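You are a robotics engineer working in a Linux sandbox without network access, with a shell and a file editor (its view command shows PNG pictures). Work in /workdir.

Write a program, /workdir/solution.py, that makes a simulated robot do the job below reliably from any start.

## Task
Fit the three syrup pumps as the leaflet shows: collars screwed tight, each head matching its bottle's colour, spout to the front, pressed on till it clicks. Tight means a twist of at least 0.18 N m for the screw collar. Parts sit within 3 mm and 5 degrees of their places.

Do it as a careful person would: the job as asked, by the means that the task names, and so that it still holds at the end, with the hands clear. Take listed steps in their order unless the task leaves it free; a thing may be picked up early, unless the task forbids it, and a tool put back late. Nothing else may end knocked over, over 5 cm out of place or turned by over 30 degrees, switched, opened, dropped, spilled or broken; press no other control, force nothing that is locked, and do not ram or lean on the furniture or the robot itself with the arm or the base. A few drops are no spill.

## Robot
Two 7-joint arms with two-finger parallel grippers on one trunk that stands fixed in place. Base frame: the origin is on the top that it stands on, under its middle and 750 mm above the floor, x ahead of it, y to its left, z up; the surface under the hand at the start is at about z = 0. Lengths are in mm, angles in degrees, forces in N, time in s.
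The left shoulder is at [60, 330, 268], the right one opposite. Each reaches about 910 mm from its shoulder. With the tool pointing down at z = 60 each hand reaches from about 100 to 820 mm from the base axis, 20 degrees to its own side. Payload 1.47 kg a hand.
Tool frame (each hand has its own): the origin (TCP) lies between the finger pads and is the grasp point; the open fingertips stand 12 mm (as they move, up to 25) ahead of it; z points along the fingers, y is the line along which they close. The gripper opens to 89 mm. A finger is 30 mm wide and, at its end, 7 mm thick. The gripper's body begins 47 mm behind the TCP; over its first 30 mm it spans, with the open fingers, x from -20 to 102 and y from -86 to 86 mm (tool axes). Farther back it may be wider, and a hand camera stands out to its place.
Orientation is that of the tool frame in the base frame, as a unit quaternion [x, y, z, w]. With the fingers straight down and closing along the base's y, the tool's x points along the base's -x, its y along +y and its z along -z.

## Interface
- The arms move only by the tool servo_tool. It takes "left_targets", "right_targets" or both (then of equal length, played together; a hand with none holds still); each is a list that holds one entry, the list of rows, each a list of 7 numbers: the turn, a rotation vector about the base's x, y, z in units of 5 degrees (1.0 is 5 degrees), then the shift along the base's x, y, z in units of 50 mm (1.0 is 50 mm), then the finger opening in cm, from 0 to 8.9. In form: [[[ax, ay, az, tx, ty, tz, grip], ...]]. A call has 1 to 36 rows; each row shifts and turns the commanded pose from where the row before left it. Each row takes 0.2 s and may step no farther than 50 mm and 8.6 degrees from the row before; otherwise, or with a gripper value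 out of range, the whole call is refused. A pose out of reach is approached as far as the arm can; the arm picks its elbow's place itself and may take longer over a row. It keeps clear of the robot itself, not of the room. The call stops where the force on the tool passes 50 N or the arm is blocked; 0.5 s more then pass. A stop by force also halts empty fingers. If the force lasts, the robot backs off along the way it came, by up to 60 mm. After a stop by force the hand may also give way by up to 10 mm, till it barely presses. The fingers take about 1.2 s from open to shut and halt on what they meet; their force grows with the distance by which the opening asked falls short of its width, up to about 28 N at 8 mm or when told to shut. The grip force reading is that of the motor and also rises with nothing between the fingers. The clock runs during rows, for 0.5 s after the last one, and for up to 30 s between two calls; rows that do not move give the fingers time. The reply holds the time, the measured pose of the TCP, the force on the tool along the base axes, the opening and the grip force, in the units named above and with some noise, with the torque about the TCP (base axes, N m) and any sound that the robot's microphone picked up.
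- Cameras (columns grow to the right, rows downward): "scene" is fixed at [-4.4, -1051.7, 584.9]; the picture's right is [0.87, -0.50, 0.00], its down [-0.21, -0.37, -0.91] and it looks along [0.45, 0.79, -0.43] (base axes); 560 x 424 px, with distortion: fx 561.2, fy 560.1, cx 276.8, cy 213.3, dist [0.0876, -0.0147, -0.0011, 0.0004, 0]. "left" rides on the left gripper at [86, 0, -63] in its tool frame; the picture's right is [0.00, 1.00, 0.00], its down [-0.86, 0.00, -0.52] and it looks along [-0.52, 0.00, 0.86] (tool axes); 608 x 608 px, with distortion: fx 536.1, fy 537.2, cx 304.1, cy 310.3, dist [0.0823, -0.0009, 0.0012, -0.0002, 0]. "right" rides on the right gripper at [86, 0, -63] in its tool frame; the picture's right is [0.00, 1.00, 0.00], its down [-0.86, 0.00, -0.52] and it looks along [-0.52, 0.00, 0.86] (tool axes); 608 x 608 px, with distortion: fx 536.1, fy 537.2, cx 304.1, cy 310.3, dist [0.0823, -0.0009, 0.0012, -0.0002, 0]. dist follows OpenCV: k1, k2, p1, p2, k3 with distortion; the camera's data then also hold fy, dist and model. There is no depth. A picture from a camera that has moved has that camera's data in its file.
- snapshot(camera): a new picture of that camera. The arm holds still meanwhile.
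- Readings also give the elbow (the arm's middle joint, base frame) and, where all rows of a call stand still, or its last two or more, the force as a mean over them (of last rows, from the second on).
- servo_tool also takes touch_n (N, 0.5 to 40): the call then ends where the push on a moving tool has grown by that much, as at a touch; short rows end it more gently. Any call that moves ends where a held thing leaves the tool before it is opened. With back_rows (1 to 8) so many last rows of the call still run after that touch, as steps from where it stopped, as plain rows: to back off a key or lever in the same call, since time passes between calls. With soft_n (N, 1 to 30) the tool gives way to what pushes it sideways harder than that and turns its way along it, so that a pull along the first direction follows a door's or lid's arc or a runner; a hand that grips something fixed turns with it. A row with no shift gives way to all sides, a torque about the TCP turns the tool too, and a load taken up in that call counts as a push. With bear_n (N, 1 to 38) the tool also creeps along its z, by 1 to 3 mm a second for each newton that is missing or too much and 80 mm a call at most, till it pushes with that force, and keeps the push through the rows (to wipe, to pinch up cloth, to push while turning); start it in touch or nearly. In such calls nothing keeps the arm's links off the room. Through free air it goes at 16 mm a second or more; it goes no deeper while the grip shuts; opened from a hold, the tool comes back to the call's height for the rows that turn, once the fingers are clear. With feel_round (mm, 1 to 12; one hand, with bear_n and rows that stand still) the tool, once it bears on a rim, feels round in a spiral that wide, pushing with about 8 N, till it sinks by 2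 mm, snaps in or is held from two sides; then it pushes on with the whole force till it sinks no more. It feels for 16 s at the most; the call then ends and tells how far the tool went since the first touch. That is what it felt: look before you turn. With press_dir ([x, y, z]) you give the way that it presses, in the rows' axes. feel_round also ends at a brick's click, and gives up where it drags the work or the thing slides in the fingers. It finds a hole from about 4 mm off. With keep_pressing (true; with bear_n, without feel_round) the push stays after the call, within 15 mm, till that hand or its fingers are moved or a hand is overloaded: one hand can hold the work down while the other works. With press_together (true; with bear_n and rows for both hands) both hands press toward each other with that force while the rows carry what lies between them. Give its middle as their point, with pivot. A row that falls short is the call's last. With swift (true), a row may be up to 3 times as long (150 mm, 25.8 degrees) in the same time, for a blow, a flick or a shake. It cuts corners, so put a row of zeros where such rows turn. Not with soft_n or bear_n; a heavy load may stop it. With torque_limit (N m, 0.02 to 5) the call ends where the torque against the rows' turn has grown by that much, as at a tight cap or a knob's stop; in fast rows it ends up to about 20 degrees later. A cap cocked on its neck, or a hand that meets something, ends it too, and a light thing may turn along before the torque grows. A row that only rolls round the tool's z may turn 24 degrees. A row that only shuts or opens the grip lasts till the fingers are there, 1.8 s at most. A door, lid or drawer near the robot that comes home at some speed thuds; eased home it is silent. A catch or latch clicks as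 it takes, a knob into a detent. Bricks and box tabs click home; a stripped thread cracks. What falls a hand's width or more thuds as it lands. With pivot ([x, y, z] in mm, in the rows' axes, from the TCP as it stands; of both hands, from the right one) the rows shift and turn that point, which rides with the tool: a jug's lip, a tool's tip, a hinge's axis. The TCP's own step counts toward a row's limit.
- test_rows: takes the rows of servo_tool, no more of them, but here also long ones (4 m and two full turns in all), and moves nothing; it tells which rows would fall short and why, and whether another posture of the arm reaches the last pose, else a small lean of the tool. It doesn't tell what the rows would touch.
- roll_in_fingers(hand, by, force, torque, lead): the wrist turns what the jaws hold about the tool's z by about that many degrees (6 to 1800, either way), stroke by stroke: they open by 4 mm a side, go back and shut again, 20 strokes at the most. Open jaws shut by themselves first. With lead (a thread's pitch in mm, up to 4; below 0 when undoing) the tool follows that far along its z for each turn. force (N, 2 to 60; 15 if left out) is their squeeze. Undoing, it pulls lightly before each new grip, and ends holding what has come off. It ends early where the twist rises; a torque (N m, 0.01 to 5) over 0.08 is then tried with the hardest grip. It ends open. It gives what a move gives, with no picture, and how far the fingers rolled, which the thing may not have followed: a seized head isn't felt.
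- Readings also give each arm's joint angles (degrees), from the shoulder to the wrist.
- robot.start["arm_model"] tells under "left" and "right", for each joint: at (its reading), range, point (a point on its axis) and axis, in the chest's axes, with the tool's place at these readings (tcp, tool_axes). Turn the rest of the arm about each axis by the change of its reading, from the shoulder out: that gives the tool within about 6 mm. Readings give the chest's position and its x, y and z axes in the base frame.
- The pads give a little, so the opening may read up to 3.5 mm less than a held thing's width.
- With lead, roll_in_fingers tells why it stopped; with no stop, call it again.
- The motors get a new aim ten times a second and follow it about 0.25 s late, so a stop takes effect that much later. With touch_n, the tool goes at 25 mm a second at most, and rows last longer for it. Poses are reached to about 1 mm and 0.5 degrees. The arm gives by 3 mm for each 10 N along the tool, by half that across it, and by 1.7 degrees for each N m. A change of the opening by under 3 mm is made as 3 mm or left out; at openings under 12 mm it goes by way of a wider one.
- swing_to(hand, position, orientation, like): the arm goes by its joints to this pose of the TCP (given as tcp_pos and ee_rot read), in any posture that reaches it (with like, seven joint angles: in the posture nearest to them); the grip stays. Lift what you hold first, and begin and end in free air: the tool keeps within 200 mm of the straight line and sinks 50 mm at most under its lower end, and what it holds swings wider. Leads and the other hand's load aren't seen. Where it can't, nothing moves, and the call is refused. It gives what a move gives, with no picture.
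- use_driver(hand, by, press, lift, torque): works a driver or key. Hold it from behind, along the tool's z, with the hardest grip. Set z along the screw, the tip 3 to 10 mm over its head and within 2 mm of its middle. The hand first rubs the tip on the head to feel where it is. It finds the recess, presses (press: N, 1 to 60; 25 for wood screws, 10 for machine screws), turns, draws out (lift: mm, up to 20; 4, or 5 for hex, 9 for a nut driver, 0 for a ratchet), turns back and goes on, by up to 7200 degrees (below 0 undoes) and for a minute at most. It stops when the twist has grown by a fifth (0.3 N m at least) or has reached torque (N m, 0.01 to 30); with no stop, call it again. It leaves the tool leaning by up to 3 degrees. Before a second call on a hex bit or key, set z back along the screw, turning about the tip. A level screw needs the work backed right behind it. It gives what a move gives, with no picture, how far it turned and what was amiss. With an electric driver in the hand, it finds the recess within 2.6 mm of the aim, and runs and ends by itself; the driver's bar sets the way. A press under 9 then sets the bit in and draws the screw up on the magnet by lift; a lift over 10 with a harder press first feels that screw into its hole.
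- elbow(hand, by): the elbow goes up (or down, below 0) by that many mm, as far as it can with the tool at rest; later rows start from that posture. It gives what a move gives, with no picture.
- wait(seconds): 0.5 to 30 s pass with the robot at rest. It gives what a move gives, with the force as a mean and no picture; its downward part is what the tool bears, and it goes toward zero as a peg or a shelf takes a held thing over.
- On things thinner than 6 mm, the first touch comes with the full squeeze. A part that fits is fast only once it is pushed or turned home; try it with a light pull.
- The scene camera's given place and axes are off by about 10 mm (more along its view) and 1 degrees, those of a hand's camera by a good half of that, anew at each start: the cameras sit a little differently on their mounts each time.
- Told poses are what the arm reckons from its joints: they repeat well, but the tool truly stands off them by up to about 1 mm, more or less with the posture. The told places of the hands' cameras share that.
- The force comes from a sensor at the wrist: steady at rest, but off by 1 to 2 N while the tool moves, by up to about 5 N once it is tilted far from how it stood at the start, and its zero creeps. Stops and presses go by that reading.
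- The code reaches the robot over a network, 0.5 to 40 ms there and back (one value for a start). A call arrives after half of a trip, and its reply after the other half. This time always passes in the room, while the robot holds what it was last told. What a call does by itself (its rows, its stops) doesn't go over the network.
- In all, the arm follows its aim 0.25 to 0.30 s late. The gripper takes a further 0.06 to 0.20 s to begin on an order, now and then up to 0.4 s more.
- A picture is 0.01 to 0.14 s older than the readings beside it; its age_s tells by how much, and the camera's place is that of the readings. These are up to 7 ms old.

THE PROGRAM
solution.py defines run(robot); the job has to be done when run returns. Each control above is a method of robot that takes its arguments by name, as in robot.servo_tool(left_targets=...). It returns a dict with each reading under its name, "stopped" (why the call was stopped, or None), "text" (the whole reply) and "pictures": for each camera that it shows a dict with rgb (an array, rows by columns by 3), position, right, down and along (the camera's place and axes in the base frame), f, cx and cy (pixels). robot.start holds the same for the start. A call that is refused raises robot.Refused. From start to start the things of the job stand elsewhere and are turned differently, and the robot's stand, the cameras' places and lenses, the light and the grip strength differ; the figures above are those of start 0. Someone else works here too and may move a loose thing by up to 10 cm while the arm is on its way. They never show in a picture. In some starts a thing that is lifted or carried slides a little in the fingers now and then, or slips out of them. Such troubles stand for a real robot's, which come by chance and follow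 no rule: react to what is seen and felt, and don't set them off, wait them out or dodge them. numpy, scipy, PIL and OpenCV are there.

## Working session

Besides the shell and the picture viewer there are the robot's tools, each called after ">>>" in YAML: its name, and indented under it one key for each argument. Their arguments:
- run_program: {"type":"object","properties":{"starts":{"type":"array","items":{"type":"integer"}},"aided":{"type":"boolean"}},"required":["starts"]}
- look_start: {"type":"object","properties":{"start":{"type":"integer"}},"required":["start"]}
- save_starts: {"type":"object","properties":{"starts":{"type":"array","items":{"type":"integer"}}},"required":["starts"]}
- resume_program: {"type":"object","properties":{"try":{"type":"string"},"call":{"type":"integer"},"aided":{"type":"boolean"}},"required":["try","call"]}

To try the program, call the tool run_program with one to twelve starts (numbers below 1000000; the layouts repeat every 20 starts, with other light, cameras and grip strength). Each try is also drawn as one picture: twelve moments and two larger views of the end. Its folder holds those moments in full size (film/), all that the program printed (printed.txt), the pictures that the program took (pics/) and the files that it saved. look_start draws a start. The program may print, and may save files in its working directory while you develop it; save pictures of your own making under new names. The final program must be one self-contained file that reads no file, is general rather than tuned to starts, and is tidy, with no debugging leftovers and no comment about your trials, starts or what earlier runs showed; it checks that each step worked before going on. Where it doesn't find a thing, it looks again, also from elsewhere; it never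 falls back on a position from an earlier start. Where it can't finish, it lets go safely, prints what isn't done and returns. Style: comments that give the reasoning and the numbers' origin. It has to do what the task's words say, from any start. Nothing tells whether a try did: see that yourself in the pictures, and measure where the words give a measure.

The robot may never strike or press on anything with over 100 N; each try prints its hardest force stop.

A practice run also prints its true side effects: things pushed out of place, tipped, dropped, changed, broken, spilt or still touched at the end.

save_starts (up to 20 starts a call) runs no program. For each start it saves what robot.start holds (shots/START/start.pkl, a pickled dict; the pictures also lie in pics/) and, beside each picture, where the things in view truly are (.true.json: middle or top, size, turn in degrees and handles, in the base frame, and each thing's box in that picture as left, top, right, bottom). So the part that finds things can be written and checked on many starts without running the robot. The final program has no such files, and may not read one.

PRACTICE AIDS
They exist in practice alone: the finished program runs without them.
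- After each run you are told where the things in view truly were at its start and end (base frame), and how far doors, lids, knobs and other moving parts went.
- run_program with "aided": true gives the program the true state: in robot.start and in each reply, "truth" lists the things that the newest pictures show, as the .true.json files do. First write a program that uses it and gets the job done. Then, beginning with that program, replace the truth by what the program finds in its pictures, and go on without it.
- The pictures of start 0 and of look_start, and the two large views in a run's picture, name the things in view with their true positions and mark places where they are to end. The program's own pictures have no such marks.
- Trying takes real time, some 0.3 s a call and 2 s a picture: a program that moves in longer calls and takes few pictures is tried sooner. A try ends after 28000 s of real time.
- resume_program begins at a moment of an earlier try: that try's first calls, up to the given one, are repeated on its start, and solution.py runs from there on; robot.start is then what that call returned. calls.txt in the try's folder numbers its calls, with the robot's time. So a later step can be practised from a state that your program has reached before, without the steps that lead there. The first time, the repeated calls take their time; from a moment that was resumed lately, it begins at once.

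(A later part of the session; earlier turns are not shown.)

```bash
cd /workdir/dev; cat src/d_hand.py src/e_station.py
```

```text
# ---------------------------------------------------------------- the hands

PLAY = 12       # how much wider than a part the fingers open round it: 6 mm a side covers all errors of sight
TOUCH = 5       # a push that counts as a touch; the force reading wanders by up to 2 N while the tool moves


def fingertip(opening):
    """How far the fingertips stand ahead of the TCP: they swing on 55 mm links, 12 mm ahead when open."""
    return np.sqrt(55 ** 2 - (opening / 2 - 9) ** 2) - 30


def finger_boxes(opening):
    """Both fingers as (low, high) corners in the tool's frame: a thin end, a thick part and the joint."""
    tip, inner = fingertip(opening), opening / 2
    return [np.sort([(-15, side * inner, -47), (15, side * (inner + thick), end)], axis=0)
            for side in (-1, 1) for thick, end in ((7, tip), (14, tip - 10), (21, tip - 40))]


@functools.cache
def hand_points(opening):
    """Points that fill the fingers, the gripper's body, the camera and the wrist, in the tool's frame.
    The sizes are measured in pictures of one hand taken by the other."""
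    fine = finger_boxes(opening) + [((-22, -53, -85), (22, 53, -46)), ((-32, -53, -110), (32, 53, -85)),
                                    ((-56, -20, -110), (70, 20, -83)), ((70, -18, -95), (105, 18, -58))]
    boxes = [(box, 12) for box in fine] + [(((-50, -53, -300), (50, 53, -120)), 30)]
    # The thin links from a finger's joint to its knuckle, which stands out farther the wider the opening.
    joint, knuckle = (10, opening / 2 + 21, fingertip(opening) - 42), (10, 52 + 0.42 * opening, -38 - 0.3 * opening)
    links = np.linspace(joint, knuckle, 6)
    return np.vstack([links * (x, y, 1) for x in (-1, 1) for y in (-1, 1)] +
                     [list(itertools.product(*(np.linspace(a, b, int((b - a) / step) + 2) for a, b in zip(*box))))
                      for box, step in boxes])


class Hand:
    """One arm with its gripper and camera."""

    def __init__(self, robot, side):
        self.robot, self.side, self.reply = robot, side, robot.start
        self.model = robot.start['arm_model'][side]
        self.chest = np.array(robot.start['chest position'])
        self.shoulder = self.chest + self.model['point'][0]
        self.told_mount = inv(self.tool) @ told_pose(robot.start['pictures'][side])
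        self.mount = self.told_mount        # the camera's pose in the tool's frame
        self.calibrated = False
        self.aim = self.tool        # rows add to the commanded pose, which a load pulls off the measured one
        self.grip = min(self.opening, 89)
        self.heard = ''         # the sounds since this was last cleared

    def read(self, name):
        return np.array(self.reply[f'{self.side}_{name}'], float)

    @property
    def tool(self):
        return pose(self.read('tcp_pos'), Rotation.from_quat(self.read('ee_rot')).as_rotvec(degrees=True))

    @property
    def opening(self):
        return float(self.read('gripper_width'))

    @property
    def force(self):
        return self.read('mean force' if f'{self.side}_mean force' in self.reply else 'contact_force')

    def act(self, control, aim, **arguments):
        """Call a control that moves the hand to `aim`. Returns why it was stopped, if it was; the
        commanded pose is then wherever the tool got to."""
        try:
            self.reply = control(**arguments)
        except self.robot.Refused as refusal:
            raise Refusal(f'the {self.side} arm refused a move: {refusal}')
        stopped = self.reply['stopped'] or ''
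        self.heard += str(self.reply.get('heard') or '')
        self.aim = self.tool if stopped or aim is None else aim
        if 'left the tool' in stopped:
            raise Trouble('the part slipped out of the fingers')
        return stopped

    def rows_to(self, T, rest=0):
        shift, turn = T[:3, 3] - self.aim[:3, 3], turn_of(T @ inv(self.aim))
        count = int(max(norm(shift) / 30, norm(turn) / 8)) + 1      # a row may step 50 mm and 8.6 degrees
        row = [*map(float, turn / 5 / count), *map(float, shift / 50 / count), self.grip / 10]
        return {f'{self.side}_targets': [[row] * count + [[0] * 6 + [self.grip / 10]] * rest]}

    def move(self, T, rest=0, **options):
        """Go straight to T, then stand for `rest` rows."""
        return self.act(self.robot.servo_tool, T, **self.rows_to(T, rest), **options)

    def go(self, T, careful=False):
        """Go straight to T through what should be free air; a careful move ends at a light touch."""
        if 'fall short' in self.robot.test_rows(**self.rows_to(T))['text']:
            raise Trouble(f'the {self.side} arm cannot reach {T[:3, 3].round()}')
        stopped = self.move(T, rest=2, **({'touch_n': TOUCH} if careful else {}))
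        if stopped or norm(self.tool[:3, 3] - T[:3, 3]) > 4:
            self.aim = self.tool
            raise Trouble(f'the {self.side} hand was held up at {self.tool[:3, 3].round()}')

    def settle(self, T):
        """Trim the last half millimetre to T. The joints stick a little, so full steps would hunt."""
        for _ in range(3):
            error = T[:3, 3] - self.tool[:3, 3]
            if not 0.3 < norm(error[:2]) < 3:
                break
            self.move(pose(0.6 * error) @ self.aim, rest=2)

        self.grip = opening
        self.move(self.aim)

    def snapshot(self):
        return View(self.robot.snapshot(camera=self.side)['pictures'][self.side], self)

    def forward(self, joints):
        """The tool's pose at these joint angles, with a point on each joint's axis and that axis."""
        T, points, axes = pose(self.chest), [], []
        for angle, zero, point, axis in zip(joints, *(self.model[k] for k in ('at', 'point', 'axis'))):
            points.append(carry(T, point))
            axes.append(T[:3, :3] @ axis)
            T = T @ pose(point, np.multiply(axis, angle - zero)) @ pose(np.negative(point))
        tool = pose(self.model['tcp'])
        tool[:3, :3] = np.transpose(self.model['tool_axes'])
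        return T @ tool, np.array(points), np.array(axes)

    def joints_near(self, joints, T):
        """The joint angles for the pose T that follow on from these, well inside all limits, or None.
        The third joint stays as it is, and the last only turns the tool about its own z."""
        joints, line = np.array(joints, float), ((0, 0, 0), (0, 0, -200))
        for _ in range(25):
            now, points, axes = self.forward(joints)
            error = (carry(T, line) - carry(now, line)).ravel()
            if norm(error) < 0.5:
                joints[6] += bearing((inv(now) @ T)[:3, 0])
                low, high = np.transpose(self.model['range'])
                margin = np.array([8, 5, 8, 6, 8, 8, 12])       # for the small corrections that follow a plan
                return joints if (joints > low + margin).all() and (joints < high - margin).all() else None
            slopes = np.radians(np.hstack([np.cross(axes, at - points) for at in carry(now, line)])).T
            slopes[:, 2] = 0
            step = np.linalg.solve(slopes.T @ slopes + 1e-3 * np.eye(7), slopes.T @ error)
            joints += step / max(1, abs(step).max() / 25)
        return None

    def joints_for(self, T, *onward):
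        """Joint angles for the pose T with the elbow straight up, from which the onward poses can be
        reached one after the other; or None."""
        outward = bearing(carry(T, (0, 0, -250)) - self.shoulder)
        for twist in (0, 70, -70):      # of the forearm; a steeply leaning tool needs it turned
            first = joints = self.joints_near((outward, -20, 0, 100, twist, 70, 0), T)
            for goal in onward:
                joints = None if joints is None else self.joints_near(joints, goal)
            if joints is not None and abs(first[4]) < 110:
                return first
        return None

    def swing(self, T):
        """Go by the joints to T, if there is a way. Both ends must be high above everything."""
        joints = self.joints_for(T)
        if joints is None:
            return False
        try:
            stopped = self.act(self.robot.swing_to, T, hand=self.side, position=T[:3, 3].tolist(), like=joints.tolist(),
                               orientation=Rotation.from_matrix(T[:3, :3]).as_quat().tolist())
        except Refusal:
            return False
        if stopped or self.move(T, rest=1):
            raise Trouble(f'the {self.side} arm was stopped in a swing')
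        return True

    def roll(self, by):
        """Run a collar along its thread, which rises 3 mm a turn; on the way down, only till the
        twist begins to rise. Returns why it stopped, if it did."""
        limits = {'torque': 0.08, 'lead': 3} if by > 0 else {'torque': 0.5, 'lead': -3}
        stopped = self.act(self.robot.roll_in_fingers, None, hand=self.side, by=by, force=20, **limits)
        self.grip = self.opening
        return stopped


# ---------------------------------------------------------------- the station

@dataclass(eq=False)
class Kind:
    """A kind of part. Heights are in its own frame, unless said otherwise."""
    name: str
    whole: list         # its shape
    waiting: list       # what it is spotted by where it waits
    fitted: list        # what shows of it on a bottle
    ring: tuple         # the height and the radii of the circles on it that show from above
    waits: float        # its origin's height in the base frame, on the board or in the holder
    home: np.ndarray    # its pose when fitted, from the neck's rim
    perch: float        # how far over home it rests till it is fastened
    grips: tuple        # where it can be gripped, the best first: the height of the pads, and the width
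    rests: tuple        # which way is up, for each way in which it can lie on a flat top

    def surface(self):
        return np.vstack([body.surface() for body in self.whole])

    @property
    def size(self):
        return np.ptp(self.surface, axis=0).max()

    def can_be_held(self, hold, width):
        """Whether, at this pose in the tool's frame, it lies well on the pads (30 mm wide), with nothing
        else of it in the way of the open fingers or the palm."""
        x, y, z = carry(hold, self.surface).T
        beside, ahead = abs(y) - width / 2, z - fingertip(width)
        in_the_way = (abs(x) < 16.5) & (ahead < 1.5) & (1 < beside) & (beside < PLAY / 2 + 17) | (z < -38)
        return not in_the_way.any() and np.sum((abs(x) < 13) & (ahead < -4) & (abs(beside) < 0.3)) >= 6

    def resting(self, upward):
        """Its pose when it lies that way up at the origin, with its top, if that points aside, along x."""
        T = spin(180) @ pose(turn=(0, -np.degrees(np.arccos(unit(upward)[2])), 0)) @ spin(-bearing(upward))
        return up(-carry(T, self.surface)[:, 2].min()) @ T


# The numbers follow from the shapes above. A collar rests on the start of its thread, 7.5 mm over home,
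# and a head on the stem's catch, up to 6 mm over home.
PUMP = Kind('pump', whole=PUMP_TOP + PUMP_BODY + DIP_TUBE, waiting=PUMP_TOP + PUMP_BODY, fitted=PUMP_TOP,
            ring=(2.5, (15,)), waits=130, home=up(0), perch=0,
            grips=((11, 16), (34, 10), (-14, 22.8)), rests=((1, 0, 0.09),))
COLLAR = Kind('collar', whole=COLLAR_BODY, waiting=COLLAR_BODY, fitted=COLLAR_BODY,
              ring=(0, (8.55, 19)), waits=28, home=up(7), perch=7.5,
              grips=((-10, 39),), rests=((0, 0, 1), (1, 0, 0), (0, 0, -1)))
HEAD = Kind('head', whole=HEAD_BODY + SPOUT + SPOUT_TIP, waiting=HEAD_BODY, fitted=HEAD_BODY + SPOUT,
            ring=(0, (13.5,)), waits=34, home=up(56) @ spin(-90), perch=6,
            grips=((-10, 28), (-24, 22)), rests=((0, 0, 1), (-0.2, 1, 0.18), (-0.2, -1, 0.18), (0, 0, -1)))
KINDS = (PUMP, COLLAR, HEAD)        # in the leaflet's order

# Seen from the front, the leaflet shows red, yellow and green from left to right. The rack's x runs
# that way, so its front is -y; its origin is the middle neck's rim.
COLOURS = ('red', 'yellow', 'green')
HUES = np.array([352, 44, 140])     # of these colours, in degrees
PITCH = 95              # from one bottle's neck to the next
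BOARD = 8               # its thickness
RIM_HEIGHT = 142        # 143 on the board, a little less where the rack overhangs it
WORK_AREA = ((60, 700), (-680, 460))        # x and y: the table before the robot, as far as the right hand reaches
SEEN = 0.55             # the least support for a sighting; a true fit has about 0.75, as some edges are always faint


@dataclass(eq=False)
class Thing:
    """A part, or a bottle (kind None). Its support is the share of its edges that the pictures bear out.
    Each sighting is a view and the pixel of the thing's origin in it."""
    kind: Kind
    colour: int
    pose: np.ndarray
    support: float = 0
    sightings: tuple = ()

    @property
    def middle(self):
        return carry(self.pose, self.kind.surface.mean(0))


def colour_of(rgb):
    """The index of this colour in COLOURS, or None for a dull or another one."""
    hue, saturation, _ = cv2.cvtColor(np.float32(rgb).reshape(1, 1, 3), cv2.COLOR_RGB2HSV)[0, 0]
    off = abs(wrap(hue - HUES))
    return int(off.argmin()) if saturation > 0.2 and off.min() < 40 else None


def colour_in(views, T):
    """The colour that most views show for a head at T."""
    core = carry(T, 9 * circle(16) - (0, 0, 5))
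    colours = [colour_of(view.colour(core)) for view in views if view.shows(core).mean() > 0.7]
    return max(colours, key=colours.count, default=None)


def stack(count):
    """The shape of a neck with its first `count` parts on, from its rim."""
    return NECK + [body for kind in KINDS[:count] for body in placed(kind.fitted, kind.home)]


def leeway_of(kind, T, level, height, tilt, turn):
    """The leeway for a part at T, in its own frame, from that along and about the base's axes."""
    shifts, turns = (norm(T[:3, :3].T * base, axis=1) for base in ((level, level, height), (tilt, tilt, turn)))
    return (*shifts, *turns[:2], turns[2] * (kind is HEAD))


def turned_to_spout(T, views):
    """The head's pose T, turned about its axis to where the views show a spout's edges."""
    return max((T @ spin(angle) for angle in range(0, 360, 3)),
               key=lambda T: sum(view.match(SPOUT, T, HEAD_BODY) for view in views))


def right_way_up(kind, T, support, views, cover=()):
    """A collar's outline is the same either way up, so a fit to it is tried the other way up as well."""
    if kind is COLLAR:
        flip = pose((0, 0, -20), (180, 0, 0))
        as_is, flipped = (refine(COLLAR_BODY, T @ turn, views, (1, 1, 1, 1, 1, 0), placed(cover, turn))
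                          for turn in (np.eye(4), flip))
        if flipped[1] > as_is[1] + 0.02:
            return flipped
    return T, support


def gather(things):
    """Merge the sightings of each thing; the best attested come first. Two things can't stand closer
    than a head's width, 28 mm."""
    merged = []
    for thing in sorted(things, key=lambda t: -t.support):
        for other in merged:
            if thing.colour == other.colour and norm(thing.pose[:2, 3] - other.pose[:2, 3]) < 28:
                if all(thing.sightings[0][0] is not view for view, _ in other.sightings):
                    other.support += thing.support
                    other.sightings += thing.sightings
                break
        else:
            merged.append(thing)
    return sorted(merged, key=lambda t: -t.support)


def columns(shape, T):
    """Upright columns that cover a shape, as rows of x, y, top and radius."""
    rows = []
    for body in placed(shape, T):
        radii, heights = body.outline.T
        for height in np.linspace(heights[0], heights[-1], int(np.ptp(heights) / 10) + 2):
            radius = np.interp(height + np.arange(-5, 6), heights, radii).max()
            x, y, z = carry(body.frame, (0, 0, height))
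            rows.append((x, y, z + radius * norm(body.frame[:2, 2]), radius))
    return rows


def block(T, length, width, top):
    """Columns that cover a block round T, up to this height over it."""
    xs, ys = (np.linspace(16 - side / 2, side / 2 - 16, int(side / 20)) for side in (length, width))
    return [(*carry(T, (x, y, top)), 17) for x, y in itertools.product(xs, ys)]


def room(points, obstacles):
    """How far the nearest of these columns is from any of the points."""
    points, obstacles = np.float32(points), np.float32(obstacles)
    x, y, z = np.moveaxis(points[:, None] - obstacles[:, :3], -1, 0)
    return np.maximum(np.hypot(x, y) - obstacles[:, 3], z).min()


class Station:
    """What is known of the rack and the parts."""

    def __init__(self):
        self.rack = None
        self.fitted = [0, 0, 0]     # how many parts are home on each bottle
        self.touched = False        # whether anything may have been put on a bottle yet
        self.loose = []
        self.places = {kind: [] for kind in KINDS}      # where the parts waited at first
        self.refuted = []           # where the hand came for a part and did not find it

    def rim(self, bottle):
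        return self.rack @ pose(((bottle - 1) * PITCH, 0, 0))

    def offset(self, thing, bottle):
        """The part's pose from where it belongs on this bottle."""
        return inv(self.rim(bottle) @ thing.kind.home) @ thing.pose

    def bottle_under(self, thing):
        """The bottle that this part is on top of, or None."""
        return next((i for i in range(3) if norm(thing.middle[:2] - self.rim(i)[:2, 3]) < 25), None)

    def sits_on(self, thing, bottle):
        """Whether the part sits squarely on this bottle, ready to be fastened."""
        off = self.offset(thing, bottle)
        return (thing.colour in (None, bottle) and self.fitted[bottle] == KINDS.index(thing.kind)
                and norm(off[:2, 3]) < 4 and tilt_of(off) < 7 and -3 < off[2, 3] < thing.kind.perch + 3.5)

    def missing(self, kind):
        """The colours (None but for heads) of the parts of this kind whose whereabouts are unknown."""
        colours = [i if kind is HEAD else None for i in range(3) if self.fitted[i] <= KINDS.index(kind)]
        for thing in self.loose:
            if thing.kind is kind and thing.colour in colours:
                colours.remove(thing.colour)
        return colours

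    def credit(self, thing):
        """Its support, less for each time that the hand came there in vain."""
        return thing.support - 0.15 * sum(norm(thing.pose[:3, 3] - at) < 6 for at in self.refuted)

    def rack_shape(self):
        """The three necks with what is fitted on them, in the rack's frame."""
        return [body for i in range(3) for body in placed(stack(self.fitted[i]), pose(((i - 1) * PITCH, 0, 0)))]

    def obstacles(self, *without):
        """Columns that cover everything known, but for these loose parts and these bottles' tops."""
        # The arms' bases, and the mast between them, which leans back.
        rows = [(60, side * 330, 420, 70) for side in (-1, 1)]
        rows += [(30 - 0.27 * top, 0, top, 25) for top in range(100, 700, 50)]
        # The pumps' holder is 70 wide and 56 high. The leaflet, 265 high, leans back behind the board's
        # other end; all the space that it may take there is kept clear.
        if self.places[PUMP]:
            first, last = min(self.places[PUMP]), max(self.places[PUMP])
            way = np.subtract(last, first)
            rows += block(pose((*first + way / 2, BOARD)) @ spin(bearing(way)), norm(way) + 70, 70, 56)
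            span = np.arange(first[1] - 350, -720, -45)
            rows += [(520 + 30 * i, y, 53 * (i + 1), 40) for i in range(5) for y in span]
        for thing in self.loose:
            rows += columns(thing.kind.whole, thing.pose) if thing not in without else []
        if self.rack is not None:
            rows += block(self.rack, 284, 94, -104) + block(self.rack, 268, 78, -22)    # the tray, the bottles' bodies
            for bottle in {0, 1, 2} - set(without):
                rows += columns(stack(self.fitted[bottle]), self.rim(bottle))
        return rows

    def showing(self, views, T):
        """The views that have a free line of sight to just over T."""
        at, obstacles = T[:3, 3] + (0, 0, 5), self.obstacles()
        return [view for view in views
                if view.shows(at[None]).all() and room(np.linspace(at, view.camera[:3, 3], 80)[:60], obstacles) > 0]

    # ------------------------------------------------------------ the rack

    def spot_bottles(self, view):
        """Bottles, found by the rings of their neck or topmost part, and told by the colour of their shoulder."""
        perched = [count + 1 for count in self.fitted if count < 3 and self.touched]
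        for count in {*self.fitted, *perched}:
            last = KINDS[count - 1]
            height, radii = (last.home[2, 3] + last.ring[0], last.ring[1]) if count else (0, (12.2, 15.2))
            shape = [body for body in stack(count) if body.rims]
            for centre in view.rings(RIM_HEIGHT + height, radii):
                T = pose(centre) @ up(-height)
                colour = colour_of(view.colour(carry(T @ up(-24), 28 * circle(24))))
                if colour is not None and count - self.fitted[colour] in (0, 1):
                    T, support = refine(shape, T, [view], (3, 3, 8, 0, 0, 0))
                    if support > SEEN:
                        yield Thing(None, colour, T, support, ((view, view.project(T[:3, 3])),))

    def find_rack(self, views):
        """Any two bottles at the right distance tell the rack's pose. Returns its bottles."""
        bottles = gather([bottle for view in views for bottle in self.spot_bottles(view)])
        pairs = [(a, b) for a, b in itertools.permutations(bottles, 2) if a.colour < b.colour
                 and abs(norm(b.pose[:2, 3] - a.pose[:2, 3]) / (b.colour - a.colour) - PITCH) < 10]
        if not pairs:
            return []
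        a, b = max(pairs, key=lambda pair: pair[0].support * pair[1].support)
        T = a.pose @ spin(bearing(b.pose[:3, 3] - a.pose[:3, 3])) @ pose(((1 - a.colour) * PITCH, 0, 0))
        self.rack = refine(self.rack_shape(), T, views, (4, 4, 5, 0.5, 2, 2))[0]
        return [t for t in bottles if norm(self.rim(t.colour)[:2, 3] - t.pose[:2, 3]) < 25]

    def track_rack(self, views):
        """Follow small moves of the rack, which may also rock where it overhangs the board."""
        cover = [body for thing in self.loose if self.bottle_under(thing) is not None
                 for body in placed(thing.kind.fitted, inv(self.rack) @ thing.pose)]
        # A leaning hand's camera may show too little of the rack: a neck has some 150 edge points.
        if sum(len(view.edges(self.rack_shape(), self.rack, cover)[0]) for view in views) > 100:
            self.rack, support = locate(self.rack_shape(), self.rack, views, (3, 3, 0.7, 0.3, 0.7, 1), cover)
            if support < 0.35:
                self.rack = None
                raise Trouble('the rack is not where it was')

    # ------------------------------------------------------------ the parts

    def spot_parts(self, view, kind):
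        """Parts that stand upright on the board or in the holder."""
        for centre in view.rings(kind.waits + kind.ring[0], kind.ring[1]):
            colour = colour_of(view.colour(carry(pose(centre), (8 if kind is HEAD else 12) * circle(16))))
            # What seems to lie behind something known is that thing itself, taken at a wrong height.
            if (colour is None) != (kind is HEAD) and self.showing([view], pose(centre)):
                T, support = refine(kind.waiting, pose(centre) @ up(-kind.ring[0]), [view], (3, 3, 8, 0, 0, 0))
                if support > SEEN:
                    yield Thing(kind, colour, T, support, ((view, view.project(T[:3, 3])),))

    def spot_on(self, bottle, kind, views):
        """The part of this kind on top of this bottle, or None. It is noted among the loose parts."""
        self.loose = [thing for thing in self.loose if self.bottle_under(thing) != bottle]
        rim, T, support = self.rim(bottle), None, 0
        # It sits squarely; or is caught on the pump's flange or stem; or hangs on the stem's tip like a cap.
        guesses = [(up(kind.perch / 2), (1.5, 1.5, 4, 1.5, 1.5, 0)), (up(13), (2, 2, 3, 5, 5, 0))]
        guesses += [(spin(yaw) @ pose((14, 0, 28), (0, 50, 0)), (3, 3, 3, 12, 12, 0))
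                    for yaw in range(0, 360, 45) if kind is COLLAR]
        for off, leeway in guesses:
            if support < 0.65:
                start = rim @ kind.home @ off
                below = placed(stack(KINDS.index(kind)), rim)
                fit = locate(kind.fitted[:1], start, views, leeway, placed(below, inv(start)))
                fit = right_way_up(kind, *fit, views, placed(below, inv(fit[0])))
                T, support = max((T, support), fit, key=lambda fit: fit[1])
        colour = colour_in(views, T) if kind is HEAD else None
        if support < SEEN or colour not in self.missing(kind):
            return None
        if kind is HEAD:
            T = refine(kind.fitted, turned_to_spout(T, views), views, (0.3, 0.3, 0.5, 0.5, 0.5, 4))[0]
        self.loose.append(Thing(kind, colour, T, support))
        return self.loose[-1]

    def confirm(self, thing, views, leeway):
        """Fit a part to all views that should show it; a chance likeness holds in only one of them."""
        kind, shape, views = thing.kind, thing.kind.waiting, self.showing(views, thing.pose)
        if views and thing.colour in self.missing(kind):
            if kind is HEAD:
                shape, thing.pose = HEAD.whole, turned_to_spout(locate(shape, thing.pose, views, leeway)[0], views)
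            thing.pose, thing.support = right_way_up(kind, *locate(shape, thing.pose, views, leeway), views)
            return self.credit(thing) > SEEN and abs(thing.middle[2] - kind.surface[:, 2].mean() - kind.waits) < 6

    def find_parts(self, views, close_views):
        """Forget where the loose parts were, and find them on the bottles or where they wait."""
        self.loose = []
        for bottle, count in enumerate(self.fitted):
            if count < 3 and self.touched:
                self.spot_on(bottle, KINDS[count], close_views)
        self.track_rack(close_views)
        for kind in KINDS:
            for thing in gather([part for view in views for part in self.spot_parts(view, kind)]):
                if self.confirm(thing, views, (2, 2, 4, 0, 0, 3)):
                    self.loose.append(thing)
                    self.places[kind] += [] if self.touched else [tuple(thing.pose[:2, 3])]

    def spot_lying(self, kind, relief, views):
        """What may be parts that lie on the board or the table, the likeliest first."""
        guesses, obstacles = [], self.obstacles()
        for upward, floor in itertools.product(kind.rests, (0, BOARD)):
            turns = np.arange(0, 360, 400 / kind.size)      # steps that move its ends by 3.5 mm
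            if kind is COLLAR:      # it is round, and which way up it lies is told later
                turns = turns[:1] if upward[2] else turns[turns < 180]
            for half in np.array_split(turns, min(len(turns), 2)):
                guesses += relief.seek(kind.whole, up(floor) @ kind.resting(upward), half)
        for _, T in sorted(guesses, key=lambda guess: -guess[0]):
            points = carry(T, kind.surface[::20])
            shown = [view for view in views if view.shows(points).mean() > 0.6]
            colour = colour_in(shown, T) if kind is HEAD else None
            if shown and colour in self.missing(kind) and room([points.mean(0)], obstacles) > 0:
                fit = locate(kind.whole, T, shown[:5], leeway_of(kind, T, 2, 2, 5, 4))
                yield Thing(kind, colour, *right_way_up(kind, *fit, shown))

    def find_fallen(self, views):
        """Find missing parts that lie anyhow. All that is known is blotted out of the views."""
        for view, (x, y, top, radius) in itertools.product(views, self.obstacles()):
            view.blot_out([Lathe([(radius - 3, 20), (radius - 3, np.clip(top, 21, 250))])], pose((x, y, 0)))
        relief = Relief(views)
        for kind in filter(self.missing, KINDS):
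            things = list(itertools.islice(self.spot_lying(kind, relief, views), 50))
            for thing in sorted(things, key=self.credit, reverse=True):
                apart = all(norm(thing.middle - other.middle) > 20 for other in self.loose)
                if self.credit(thing) > SEEN + 0.05 and thing.colour in self.missing(kind) and apart:
                    self.loose.append(thing)

    def calibrate(self, hand, views):
        """Find the camera's mount that brings all sightings of each bottle and part to one point. The told
        mount may be off by up to 15 mm and 1 degree. Returns the typical misfit, in half pixels."""
        marks = self.find_rack(views)
        for kind in KINDS:
            marks += gather([part for view in views for part in self.spot_parts(view, kind)])[:3]
        marks = [t for t in marks if len(t.sightings) > 1]
        start = np.concatenate([np.zeros(6)] + [t.pose[:3, 3] for t in marks])
        heights = np.array([t.kind.waits if t.kind else RIM_HEIGHT for t in marks])
        doubt = np.array([1 if t.kind else 5 for t in marks])

        def misfit(x):
            hand.mount = hand.told_mount @ pose(x[:3], x[3:6])
            places = x[6:].reshape(-1, 3)
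            pixels = [view.project(at) - seen for at, t in zip(places, marks) for view, seen in t.sightings]
            return np.concatenate([np.ravel(pixels) / 0.5, (places[:, 2] - heights) / doubt, x[:3] / 15, x[3:6]])

        if len(marks) < 4:
            return np.inf
        return np.median(abs(misfit(least_squares(misfit, start, loss='soft_l1').x)))
```

```bash
cd /workdir/dev; sed -n 1,320p src/f_job.py
```

```text
# ---------------------------------------------------------------- the job

# Where the camera looks. A view from 470 mm is 530 mm wide, so the first four cover the board with much
# overlap; the others reach the work area's margins and see behind the rack.
SPOTS = ((320, -340), (320, -120), (320, 100), (480, -80))
MORE_SPOTS = ((200, -500), (430, -440), (210, -120), (220, 120), (460, 180), (500, -240))
LEANS = [0] + [side * lean for lean in (12, 24, *range(40, 150, 10)) for side in (1, -1)]
BACK = 65       # how far the hand stands back before and after a grip: enough to clear a pump's stem (42)
TIGHT = 0.33    # N m; nearly twice the 0.18 asked for, which covers the error of the wrist's reading
ATTEMPTS = 10   # for each part; one that has fallen badly may take several moves


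class Job:
    """The plan and the handling."""

    def __init__(self, robot):
        self.hand, self.idle = Hand(robot, 'right'), Hand(robot, 'left')
        self.station = Station()
        self.held = None        # the part in the fingers; its own pose is where it was taken from
        self.hold = None        # its pose in the tool's frame
        self.width = 0          # and its width between the pads
        self.tried = []         # the tool poses that were planned for the part now due

    # ------------------------------------------------------------ getting about

    def lifted(self, T, hanging=0):
        """The pose T raised to where the hand passes over the leaflet (265 high), and what hangs
        that far from it over the bottles' tops (200)."""
        return up(max(0, 268 - carry(T, hand_points(89))[:, 2].min(), 204 + hanging - T[2, 3])) @ T

    def hanging(self, kind, hold):
        """How far a part, held so, stands out from the TCP."""
        return norm(carry(hold, kind.surface), axis=1).max()

    def aloft(self, T):
        """The pose T, lifted as far as the hand and what it now holds need."""
        return self.lifted(T, self.hanging(self.held.kind, self.hold) if self.held else 0)

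    def rise(self):
        T = self.aloft(self.hand.aim)
        if T[2, 3] > self.hand.aim[2, 3] + 2:
            self.hand.go(T)

    def travel(self, T):
        """Go up, over everything, and carefully down to T."""
        hand, over = self.hand, self.aloft(T)
        self.rise()
        # Swings between steep leans may be refused. An upright pose with the wrist in the middle of its range
        # halves the swing; from there a straight move will do too, with extra height for the turning hand.
        if not hand.swing(over):
            midway = (hand.aim[:3, 3] + over[:3, 3]) / 2
            midway[:2] += 40 * unit(midway[:2] - hand.shoulder[:2])
            hand.swing(up(60) @ self.aloft(pose(midway) @ downward(bearing(hand.shoulder - midway))))
            if not hand.swing(over):
                hand.go(up(60) @ over)
        if hand.aim[2, 3] > T[2, 3] + 1:
            hand.go(T, careful=True)

    def upright(self, bottle, height, side=150):
        """The tool along the bottle's axis, this high over its rim. `side` is the camera's bearing round
        the tool, from the way out from the shoulder."""
        rim = self.station.rim(bottle)
        yaw = bearing(rim[:3, 3] - self.hand.shoulder) + side + 180 - bearing(rim[:3, 0])
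        return rim @ up(height) @ downward(yaw)

    # ------------------------------------------------------------ planning

    def workable(self, options, kind, *without):
        """Of (cost, tool pose, part's pose, width) options, yield the tool poses and widths that have
        room and are in reach, the best first. Costs are on a scale on which a millimetre less of room,
        under 20, counts 1; a pose that was tried twice is left out."""
        obstacles, ranked = self.station.obstacles(*without), []
        for cost, T, part, width in options:
            points = hand_points(width + PLAY)
            gap = min(room(carry(end, points), obstacles) for end in (T, T @ up(-BACK)))
            tries = sum(norm(T[:3, 3] - old[:3, 3]) < 15 and norm(turn_of(inv(T) @ old)) < 25 for old in self.tried)
            if gap > 3 and tries < 2:
                # Only what is known is an obstacle, so camera and wrist had better be on the robot's side.
                cost += max(0, 20 - gap) + 10 * tries + 1.5 * T[0, 0] - 5 * T[0, 2]
                ranked.append((cost, T, inv(T) @ part, width))
        for _, T, hold, width in sorted(ranked, key=lambda option: option[0]):
            back = T @ up(-BACK)
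            if all(self.hand.joints_for(*way) is not None
                   for way in ((self.lifted(T, self.hanging(kind, hold)), T), (self.lifted(back), back, T))):
                yield T, width

    def over_floor(self, T, width, kind, part):
        """Whether the hand stays clear of what the part stands on: the board, or the table beside it."""
        floor = BOARD if carry(part, kind.surface)[:, 2].min() > BOARD / 2 else 0
        return all(carry(T, hand_points(opening))[:, 2].min() > floor + 1.5 for opening in (width, width + PLAY))

    def grips(self, thing):
        """The pads close squarely on the part's sides. Leaning the hand from the part's axis gains reach
        close to the arm's base, room beside the rack, and a hold on a part that has fallen over.
        Such a part can also be taken by its ends, to get it out of a tight place."""
        kind = thing.kind
        upward = bearing(thing.pose[2]) if 10 < tilt_of(thing.pose) < 170 else 0
        yaws, length = upward + np.arange(0, 360, 20), np.ptp(kind.surface[:, 2])
        # A spout that points at the camera (yaw 180) hides the stem from it.
        ways = [(0.3 * abs(lean) + 5 * rank + 4 * (kind is HEAD and yaw == 180), downward(yaw, lean), *grip)
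                for (rank, grip), yaw, lean in itertools.product(enumerate(kind.grips), yaws, LEANS)]
        ways += [(50, spin(yaw + 10) @ pose(turn=(roll, 0, 0)), -length / 2, length)
                 for yaw in yaws for roll in (90, -90) if kind is not PUMP]
        # The closing line has to be within 45 degrees of level, and the tool within 63 of straight down.
        ways = [way for way in ways if abs((thing.pose @ way[1])[2, 1]) < 0.7 and (thing.pose @ way[1])[2, 2] < -0.45]
        for asides in ((0,), (6, -6)):      # off the pads' middle only if nothing else has room
            options = []
            for (cost, turn, height, width), aside in itertools.product(ways, asides):
                # The pads may shift along the axis, and the fingertips reach this deep past it.
                for shift, depth in itertools.product((0, -3, 3, -6, 6, -8), (6, 3, 0)):
                    T = thing.pose @ up(height + shift) @ turn @ pose((aside, 0, depth - fingertip(width)))
                    if kind.can_be_held(inv(T) @ thing.pose, width) and self.over_floor(T, width, kind, thing.pose):
                        extra = 30 * abs(T[2, 1]) + 0.2 * abs(shift) - 0.5 * depth
                        options.append((cost + extra, T, thing.pose, width))
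                        break
            yield from self.workable(options, kind, thing)

    def placings(self, kind, hold, width, bottle):
        """The tool poses that bring a part, held so, home on the bottle. A head that can't be put on
        with its spout to the front is turned afterwards. Collars and heads fit so closely that the camera
        has to see them from above."""
        home, options = self.station.rim(bottle) @ kind.home, []
        in_sight = kind is PUMP or (inv(hold) @ self.hand.mount)[2, 3] > 20
        for yaw in range(-180, 180, 15):
            T = home @ spin(yaw) @ inv(hold)
            if in_sight and T[2, 2] < 0.2 and abs(T[2, 1]) < 0.3:
                options.append(((kind is HEAD and yaw != 0) * (30 + abs(yaw) / 5), T, home @ spin(yaw), width))
        return self.workable(options, kind, bottle)

    def plans(self, thing, bottle):
        """The grips on a part with which it can go straight onto the bottle."""
        for T, width in self.grips(thing):
            if next(self.placings(thing.kind, inv(T) @ thing.pose, width, bottle), None):
                yield T, width

    def better_place(self, thing, hold, width, bottle):
        """A pose in which a part, held so, can be set down, upright or on its side, where some part waited
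        before, and from which it can then go straight onto the bottle; or None."""
        kind, options, obstacles = thing.kind, [], self.station.obstacles(thing)
        places = {tuple(np.round(place, -1)) for place in self.station.places[COLLAR] + self.station.places[HEAD]}
        for place, yaw, lean in itertools.product(places, range(0, 360, 40), range(-60, 61, 6)):
            part = pose(turn=turn_of(downward(yaw, lean) @ hold))
            part[:3, 3] = *place, BOARD - carry(part, kind.surface)[:, 2].min()
            T, tilt = part @ inv(hold), tilt_of(part)
            # A head that lay any higher would stand on its spout and tumble.
            if (tilt < 4 and kind is not PUMP or 75 < tilt < 102 and part[2, 3] < BOARD + 24):
                space = room(carry(part, kind.surface[::20]), obstacles)
                if space > 30 and self.over_floor(T, width, kind, part):
                    options.append((0.3 * min(tilt, 10 + abs(tilt - 85)) - 0.2 * min(space, 100), T, part, width))
        for T, _ in itertools.islice(self.workable(options, kind, thing), 0, 24, 3):
            if next(self.plans(Thing(kind, thing.colour, T @ hold), bottle), None):
                return T @ hold
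        return None

    # ------------------------------------------------------------ looking

    def look(self, T):
        self.travel(T)
        return self.hand.snapshot()

    def look_down(self, spot):
        """A picture of this spot from nearly straight above, as a list that is empty if it is out of reach."""
        turn = downward(bearing(spot - self.hand.shoulder[:2]) + 180, -20) @ pose(turn=turn_of(self.hand.mount))
        for distance in (470, 400):
            T = pose((*spot, 0)) @ turn @ up(-distance) @ inv(self.hand.mount)
            if self.hand.joints_for(self.aloft(T)) is not None:
                return [self.look(self.aloft(T))]
        return []

    def look_round(self, bottle, sides):
        """Pictures from over a bottle, with the camera on each of these sides."""
        return [self.look(self.aloft(self.upright(bottle, 140, side))) for side in sides]

    def survey(self):
        """Find the rack and all loose parts anew, looking from more places while anything is missing."""
        station, hand, more = self.station, self.hand, list(MORE_SPOTS)
        hand.set_grip(89)
        views = [view for spot in SPOTS for view in self.look_down(spot)]
        while not station.find_rack(views):
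            if not more:
                raise Trouble('the rack is nowhere to be seen')
            views += self.look_down(more.pop())
        # Turning the tool on the spot shows exactly where its axis runs in the camera's picture.
        close_views = self.look_round(1, (-120, 0, 120))
        views += close_views
        if not hand.calibrated:
            station.calibrate(hand, views)
            if station.calibrate(hand, views) > 1.5:
                hand.mount = hand.told_mount
                raise Trouble('the pictures do not agree on where things are')
            hand.calibrated = True
            station.find_rack(views)
        station.find_parts(views, close_views)
        if any(map(station.missing, KINDS)):
            views += [view for spot in more for view in self.look_down(spot)]
            station.find_parts(views, close_views)
            if any(map(station.missing, KINDS)):
                station.find_fallen(views)

    def examine(self, kind, bottle):
        """Look at the part on a bottle from two sides."""
        views = self.look_round(bottle, (-120, 120))
        thing = self.station.spot_on(bottle, kind, views)
        self.station.track_rack(views)
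        if not (thing and self.station.sits_on(thing, bottle)):
            raise Trouble(f'the {kind.name} does not sit on its bottle')
        return thing

    def check_hold(self):
        """See how the part lies in the fingers now; it may have slid or pivoted between the pads.
        Returns the view, for whatever else it shows."""
        kind, view = self.held.kind, self.hand.snapshot()
        square = spin(bearing(inv(self.hold)[:3, 1]) - 90)      # turns the part's y to the closing line
        for scale in (1, 3):
            T, support = locate(placed(kind.whole, inv(square)), view.tool @ self.hold @ square, [view],
                                (2 * scale, 0.7, 3 * scale, 0.4, 3 * scale, 3 * scale * (kind is HEAD)))
            if support > SEEN:
                break
        if support < 0.45 or abs(self.hand.opening - self.width) > 4:
            raise Trouble(f'the {kind.name} is not as it was in the fingers')
        self.hold = inv(view.tool) @ T @ inv(square)
        view.blot_out(kind.whole, view.tool @ self.hold)
        return view

    # ------------------------------------------------------------ handling

    def reach(self, thing, T, width):
        """Bring the open fingers round a part, with the tool at about T."""
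        hand, kind, grip = self.hand, thing.kind, inv(thing.pose) @ T
        self.tried.append(T)
        self.rise()
        hand.set_grip(width + PLAY)
        self.travel(T @ up(-BACK))
        views, expected, slack = [], thing.pose, 1 if tilt_of(thing.pose) < 5 else 3
        for _ in range(2):      # from a little way off, and again with the fingers round it
            views.append(hand.snapshot())
            shape = kind.waiting if kind is PUMP else kind.whole
            thing.pose = locate(shape, thing.pose, views, leeway_of(kind, thing.pose, 3, 0.7 * slack, slack, 4))[0]
            # The newest picture has to bear this out by itself: the part may just have been moved.
            seen, support = right_way_up(kind, *refine(shape, thing.pose, views[-1:], (0.3,) * 6), views)
            if support < 0.5 or seen[:3, 2] @ expected[:3, 2] < 0:
                self.station.refuted.append(expected[:3, 3])
                raise Trouble(f'the {kind.name} is not as it was seen')
            hand.go(thing.pose @ grip, careful=True)
        self.width, self.hold = width, inv(hand.tool) @ thing.pose

    def take(self, thing, T, width):
        """Close the fingers on a part. Returns the force reading before that."""
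        self.reach(thing, T, width)
        zero = self.hand.force
        self.hand.set_grip(0)
        if abs(self.hand.opening - width) > 3:
            self.release()
            raise Trouble(f'the fingers did not close on the {thing.kind.name}')
        return zero

    def pick(self, thing, T, width):
        """Take a part, lift it and see that it has come along."""
        self.take(thing, T, width)
        self.station.touched = True
        try:
            self.hand.go(up(60) @ self.hand.aim, careful=True)
        except Trouble:
            self.release()
            raise
        self.station.loose.remove(thing)
        self.held = thing
        self.check_hold()

    def release(self):
        """Open the fingers and draw them back the way they came."""
        self.hand.set_grip(self.width + PLAY)
        self.held = None
        self.hand.go(self.hand.tool @ up(-BACK), careful=True)

    def set_down(self):
        """Lower the held part till it bears on something, and let go."""
        lowest = carry(self.hand.aim @ self.hold, self.held.kind.surface)[:, 2].min()
        self.hand.move(up(-lowest - 5) @ self.hand.aim, touch_n=TOUCH)
        self.release()

    def relax(self, zero):
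        """Take the load off the tool, so that nothing springs when the fingers open. The arm gives 0.3 mm
        for each newton along the tool and half that across; a little less is taken back, lest it hunt."""
        for _ in range(8):
            load = self.hand.force - zero
            if norm(load * (1, 1, 0.5)) < 1.2:
                break
            self.hand.move(pose(load * (0.11, 0.11, 0.3)) @ self.hand.aim, rest=3)

    def press(self, axis, zero, force):
        """Push along -axis in short steps till a click or this force. The arm gives about 1 mm for
        every 2 to 3 N, and bends sideways too, so each step also yields to the side load."""
        hand = self.hand
        for _ in range(25):
            load = hand.force - zero
            along = load @ axis
            step = 0.13 * (load - along * axis) - min(2, (force + 1 - along) / 3) * axis
            if 'snap' in hand.heard or along > force or hand.move(pose(step) @ hand.aim, rest=3):
                break

    def line_up(self, bottle):
        """Bring the held part to just over the bottle. Returns the pose that it is to go down to."""
        hand, station, kind = self.hand, self.station, self.held.kind
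        T, _ = next(self.placings(kind, self.hold, self.width, bottle), (None, None))
        if T is None:
            raise Trouble(f'the {kind.name} cannot be brought to its bottle in this grip')
        self.tried.append(T)
        seat = inv(station.rim(bottle)) @ T @ self.hold
        top = 0 if kind is PUMP else PUMP.surface[:, 2].max()
        meets = top - kind.surface[:, 2].min() - kind.home[2, 3]        # the first possible contact, over home
        self.travel(station.rim(bottle) @ seat @ up(meets + 60) @ inv(self.hold))
        for gap in (32, 4):     # the part hides what lies less than about 30 mm under it
            view = self.check_hold()
            station.track_rack([view])
            rim = refine(stack(station.fitted[bottle]), station.rim(bottle), [view], (1, 1, 0.4, 0.3, 0.3, 0))[0]
            T = rim @ seat @ up(meets + gap) @ inv(self.hold)
            hand.go(T, careful=True)
        hand.settle(T)
        return rim @ seat
```

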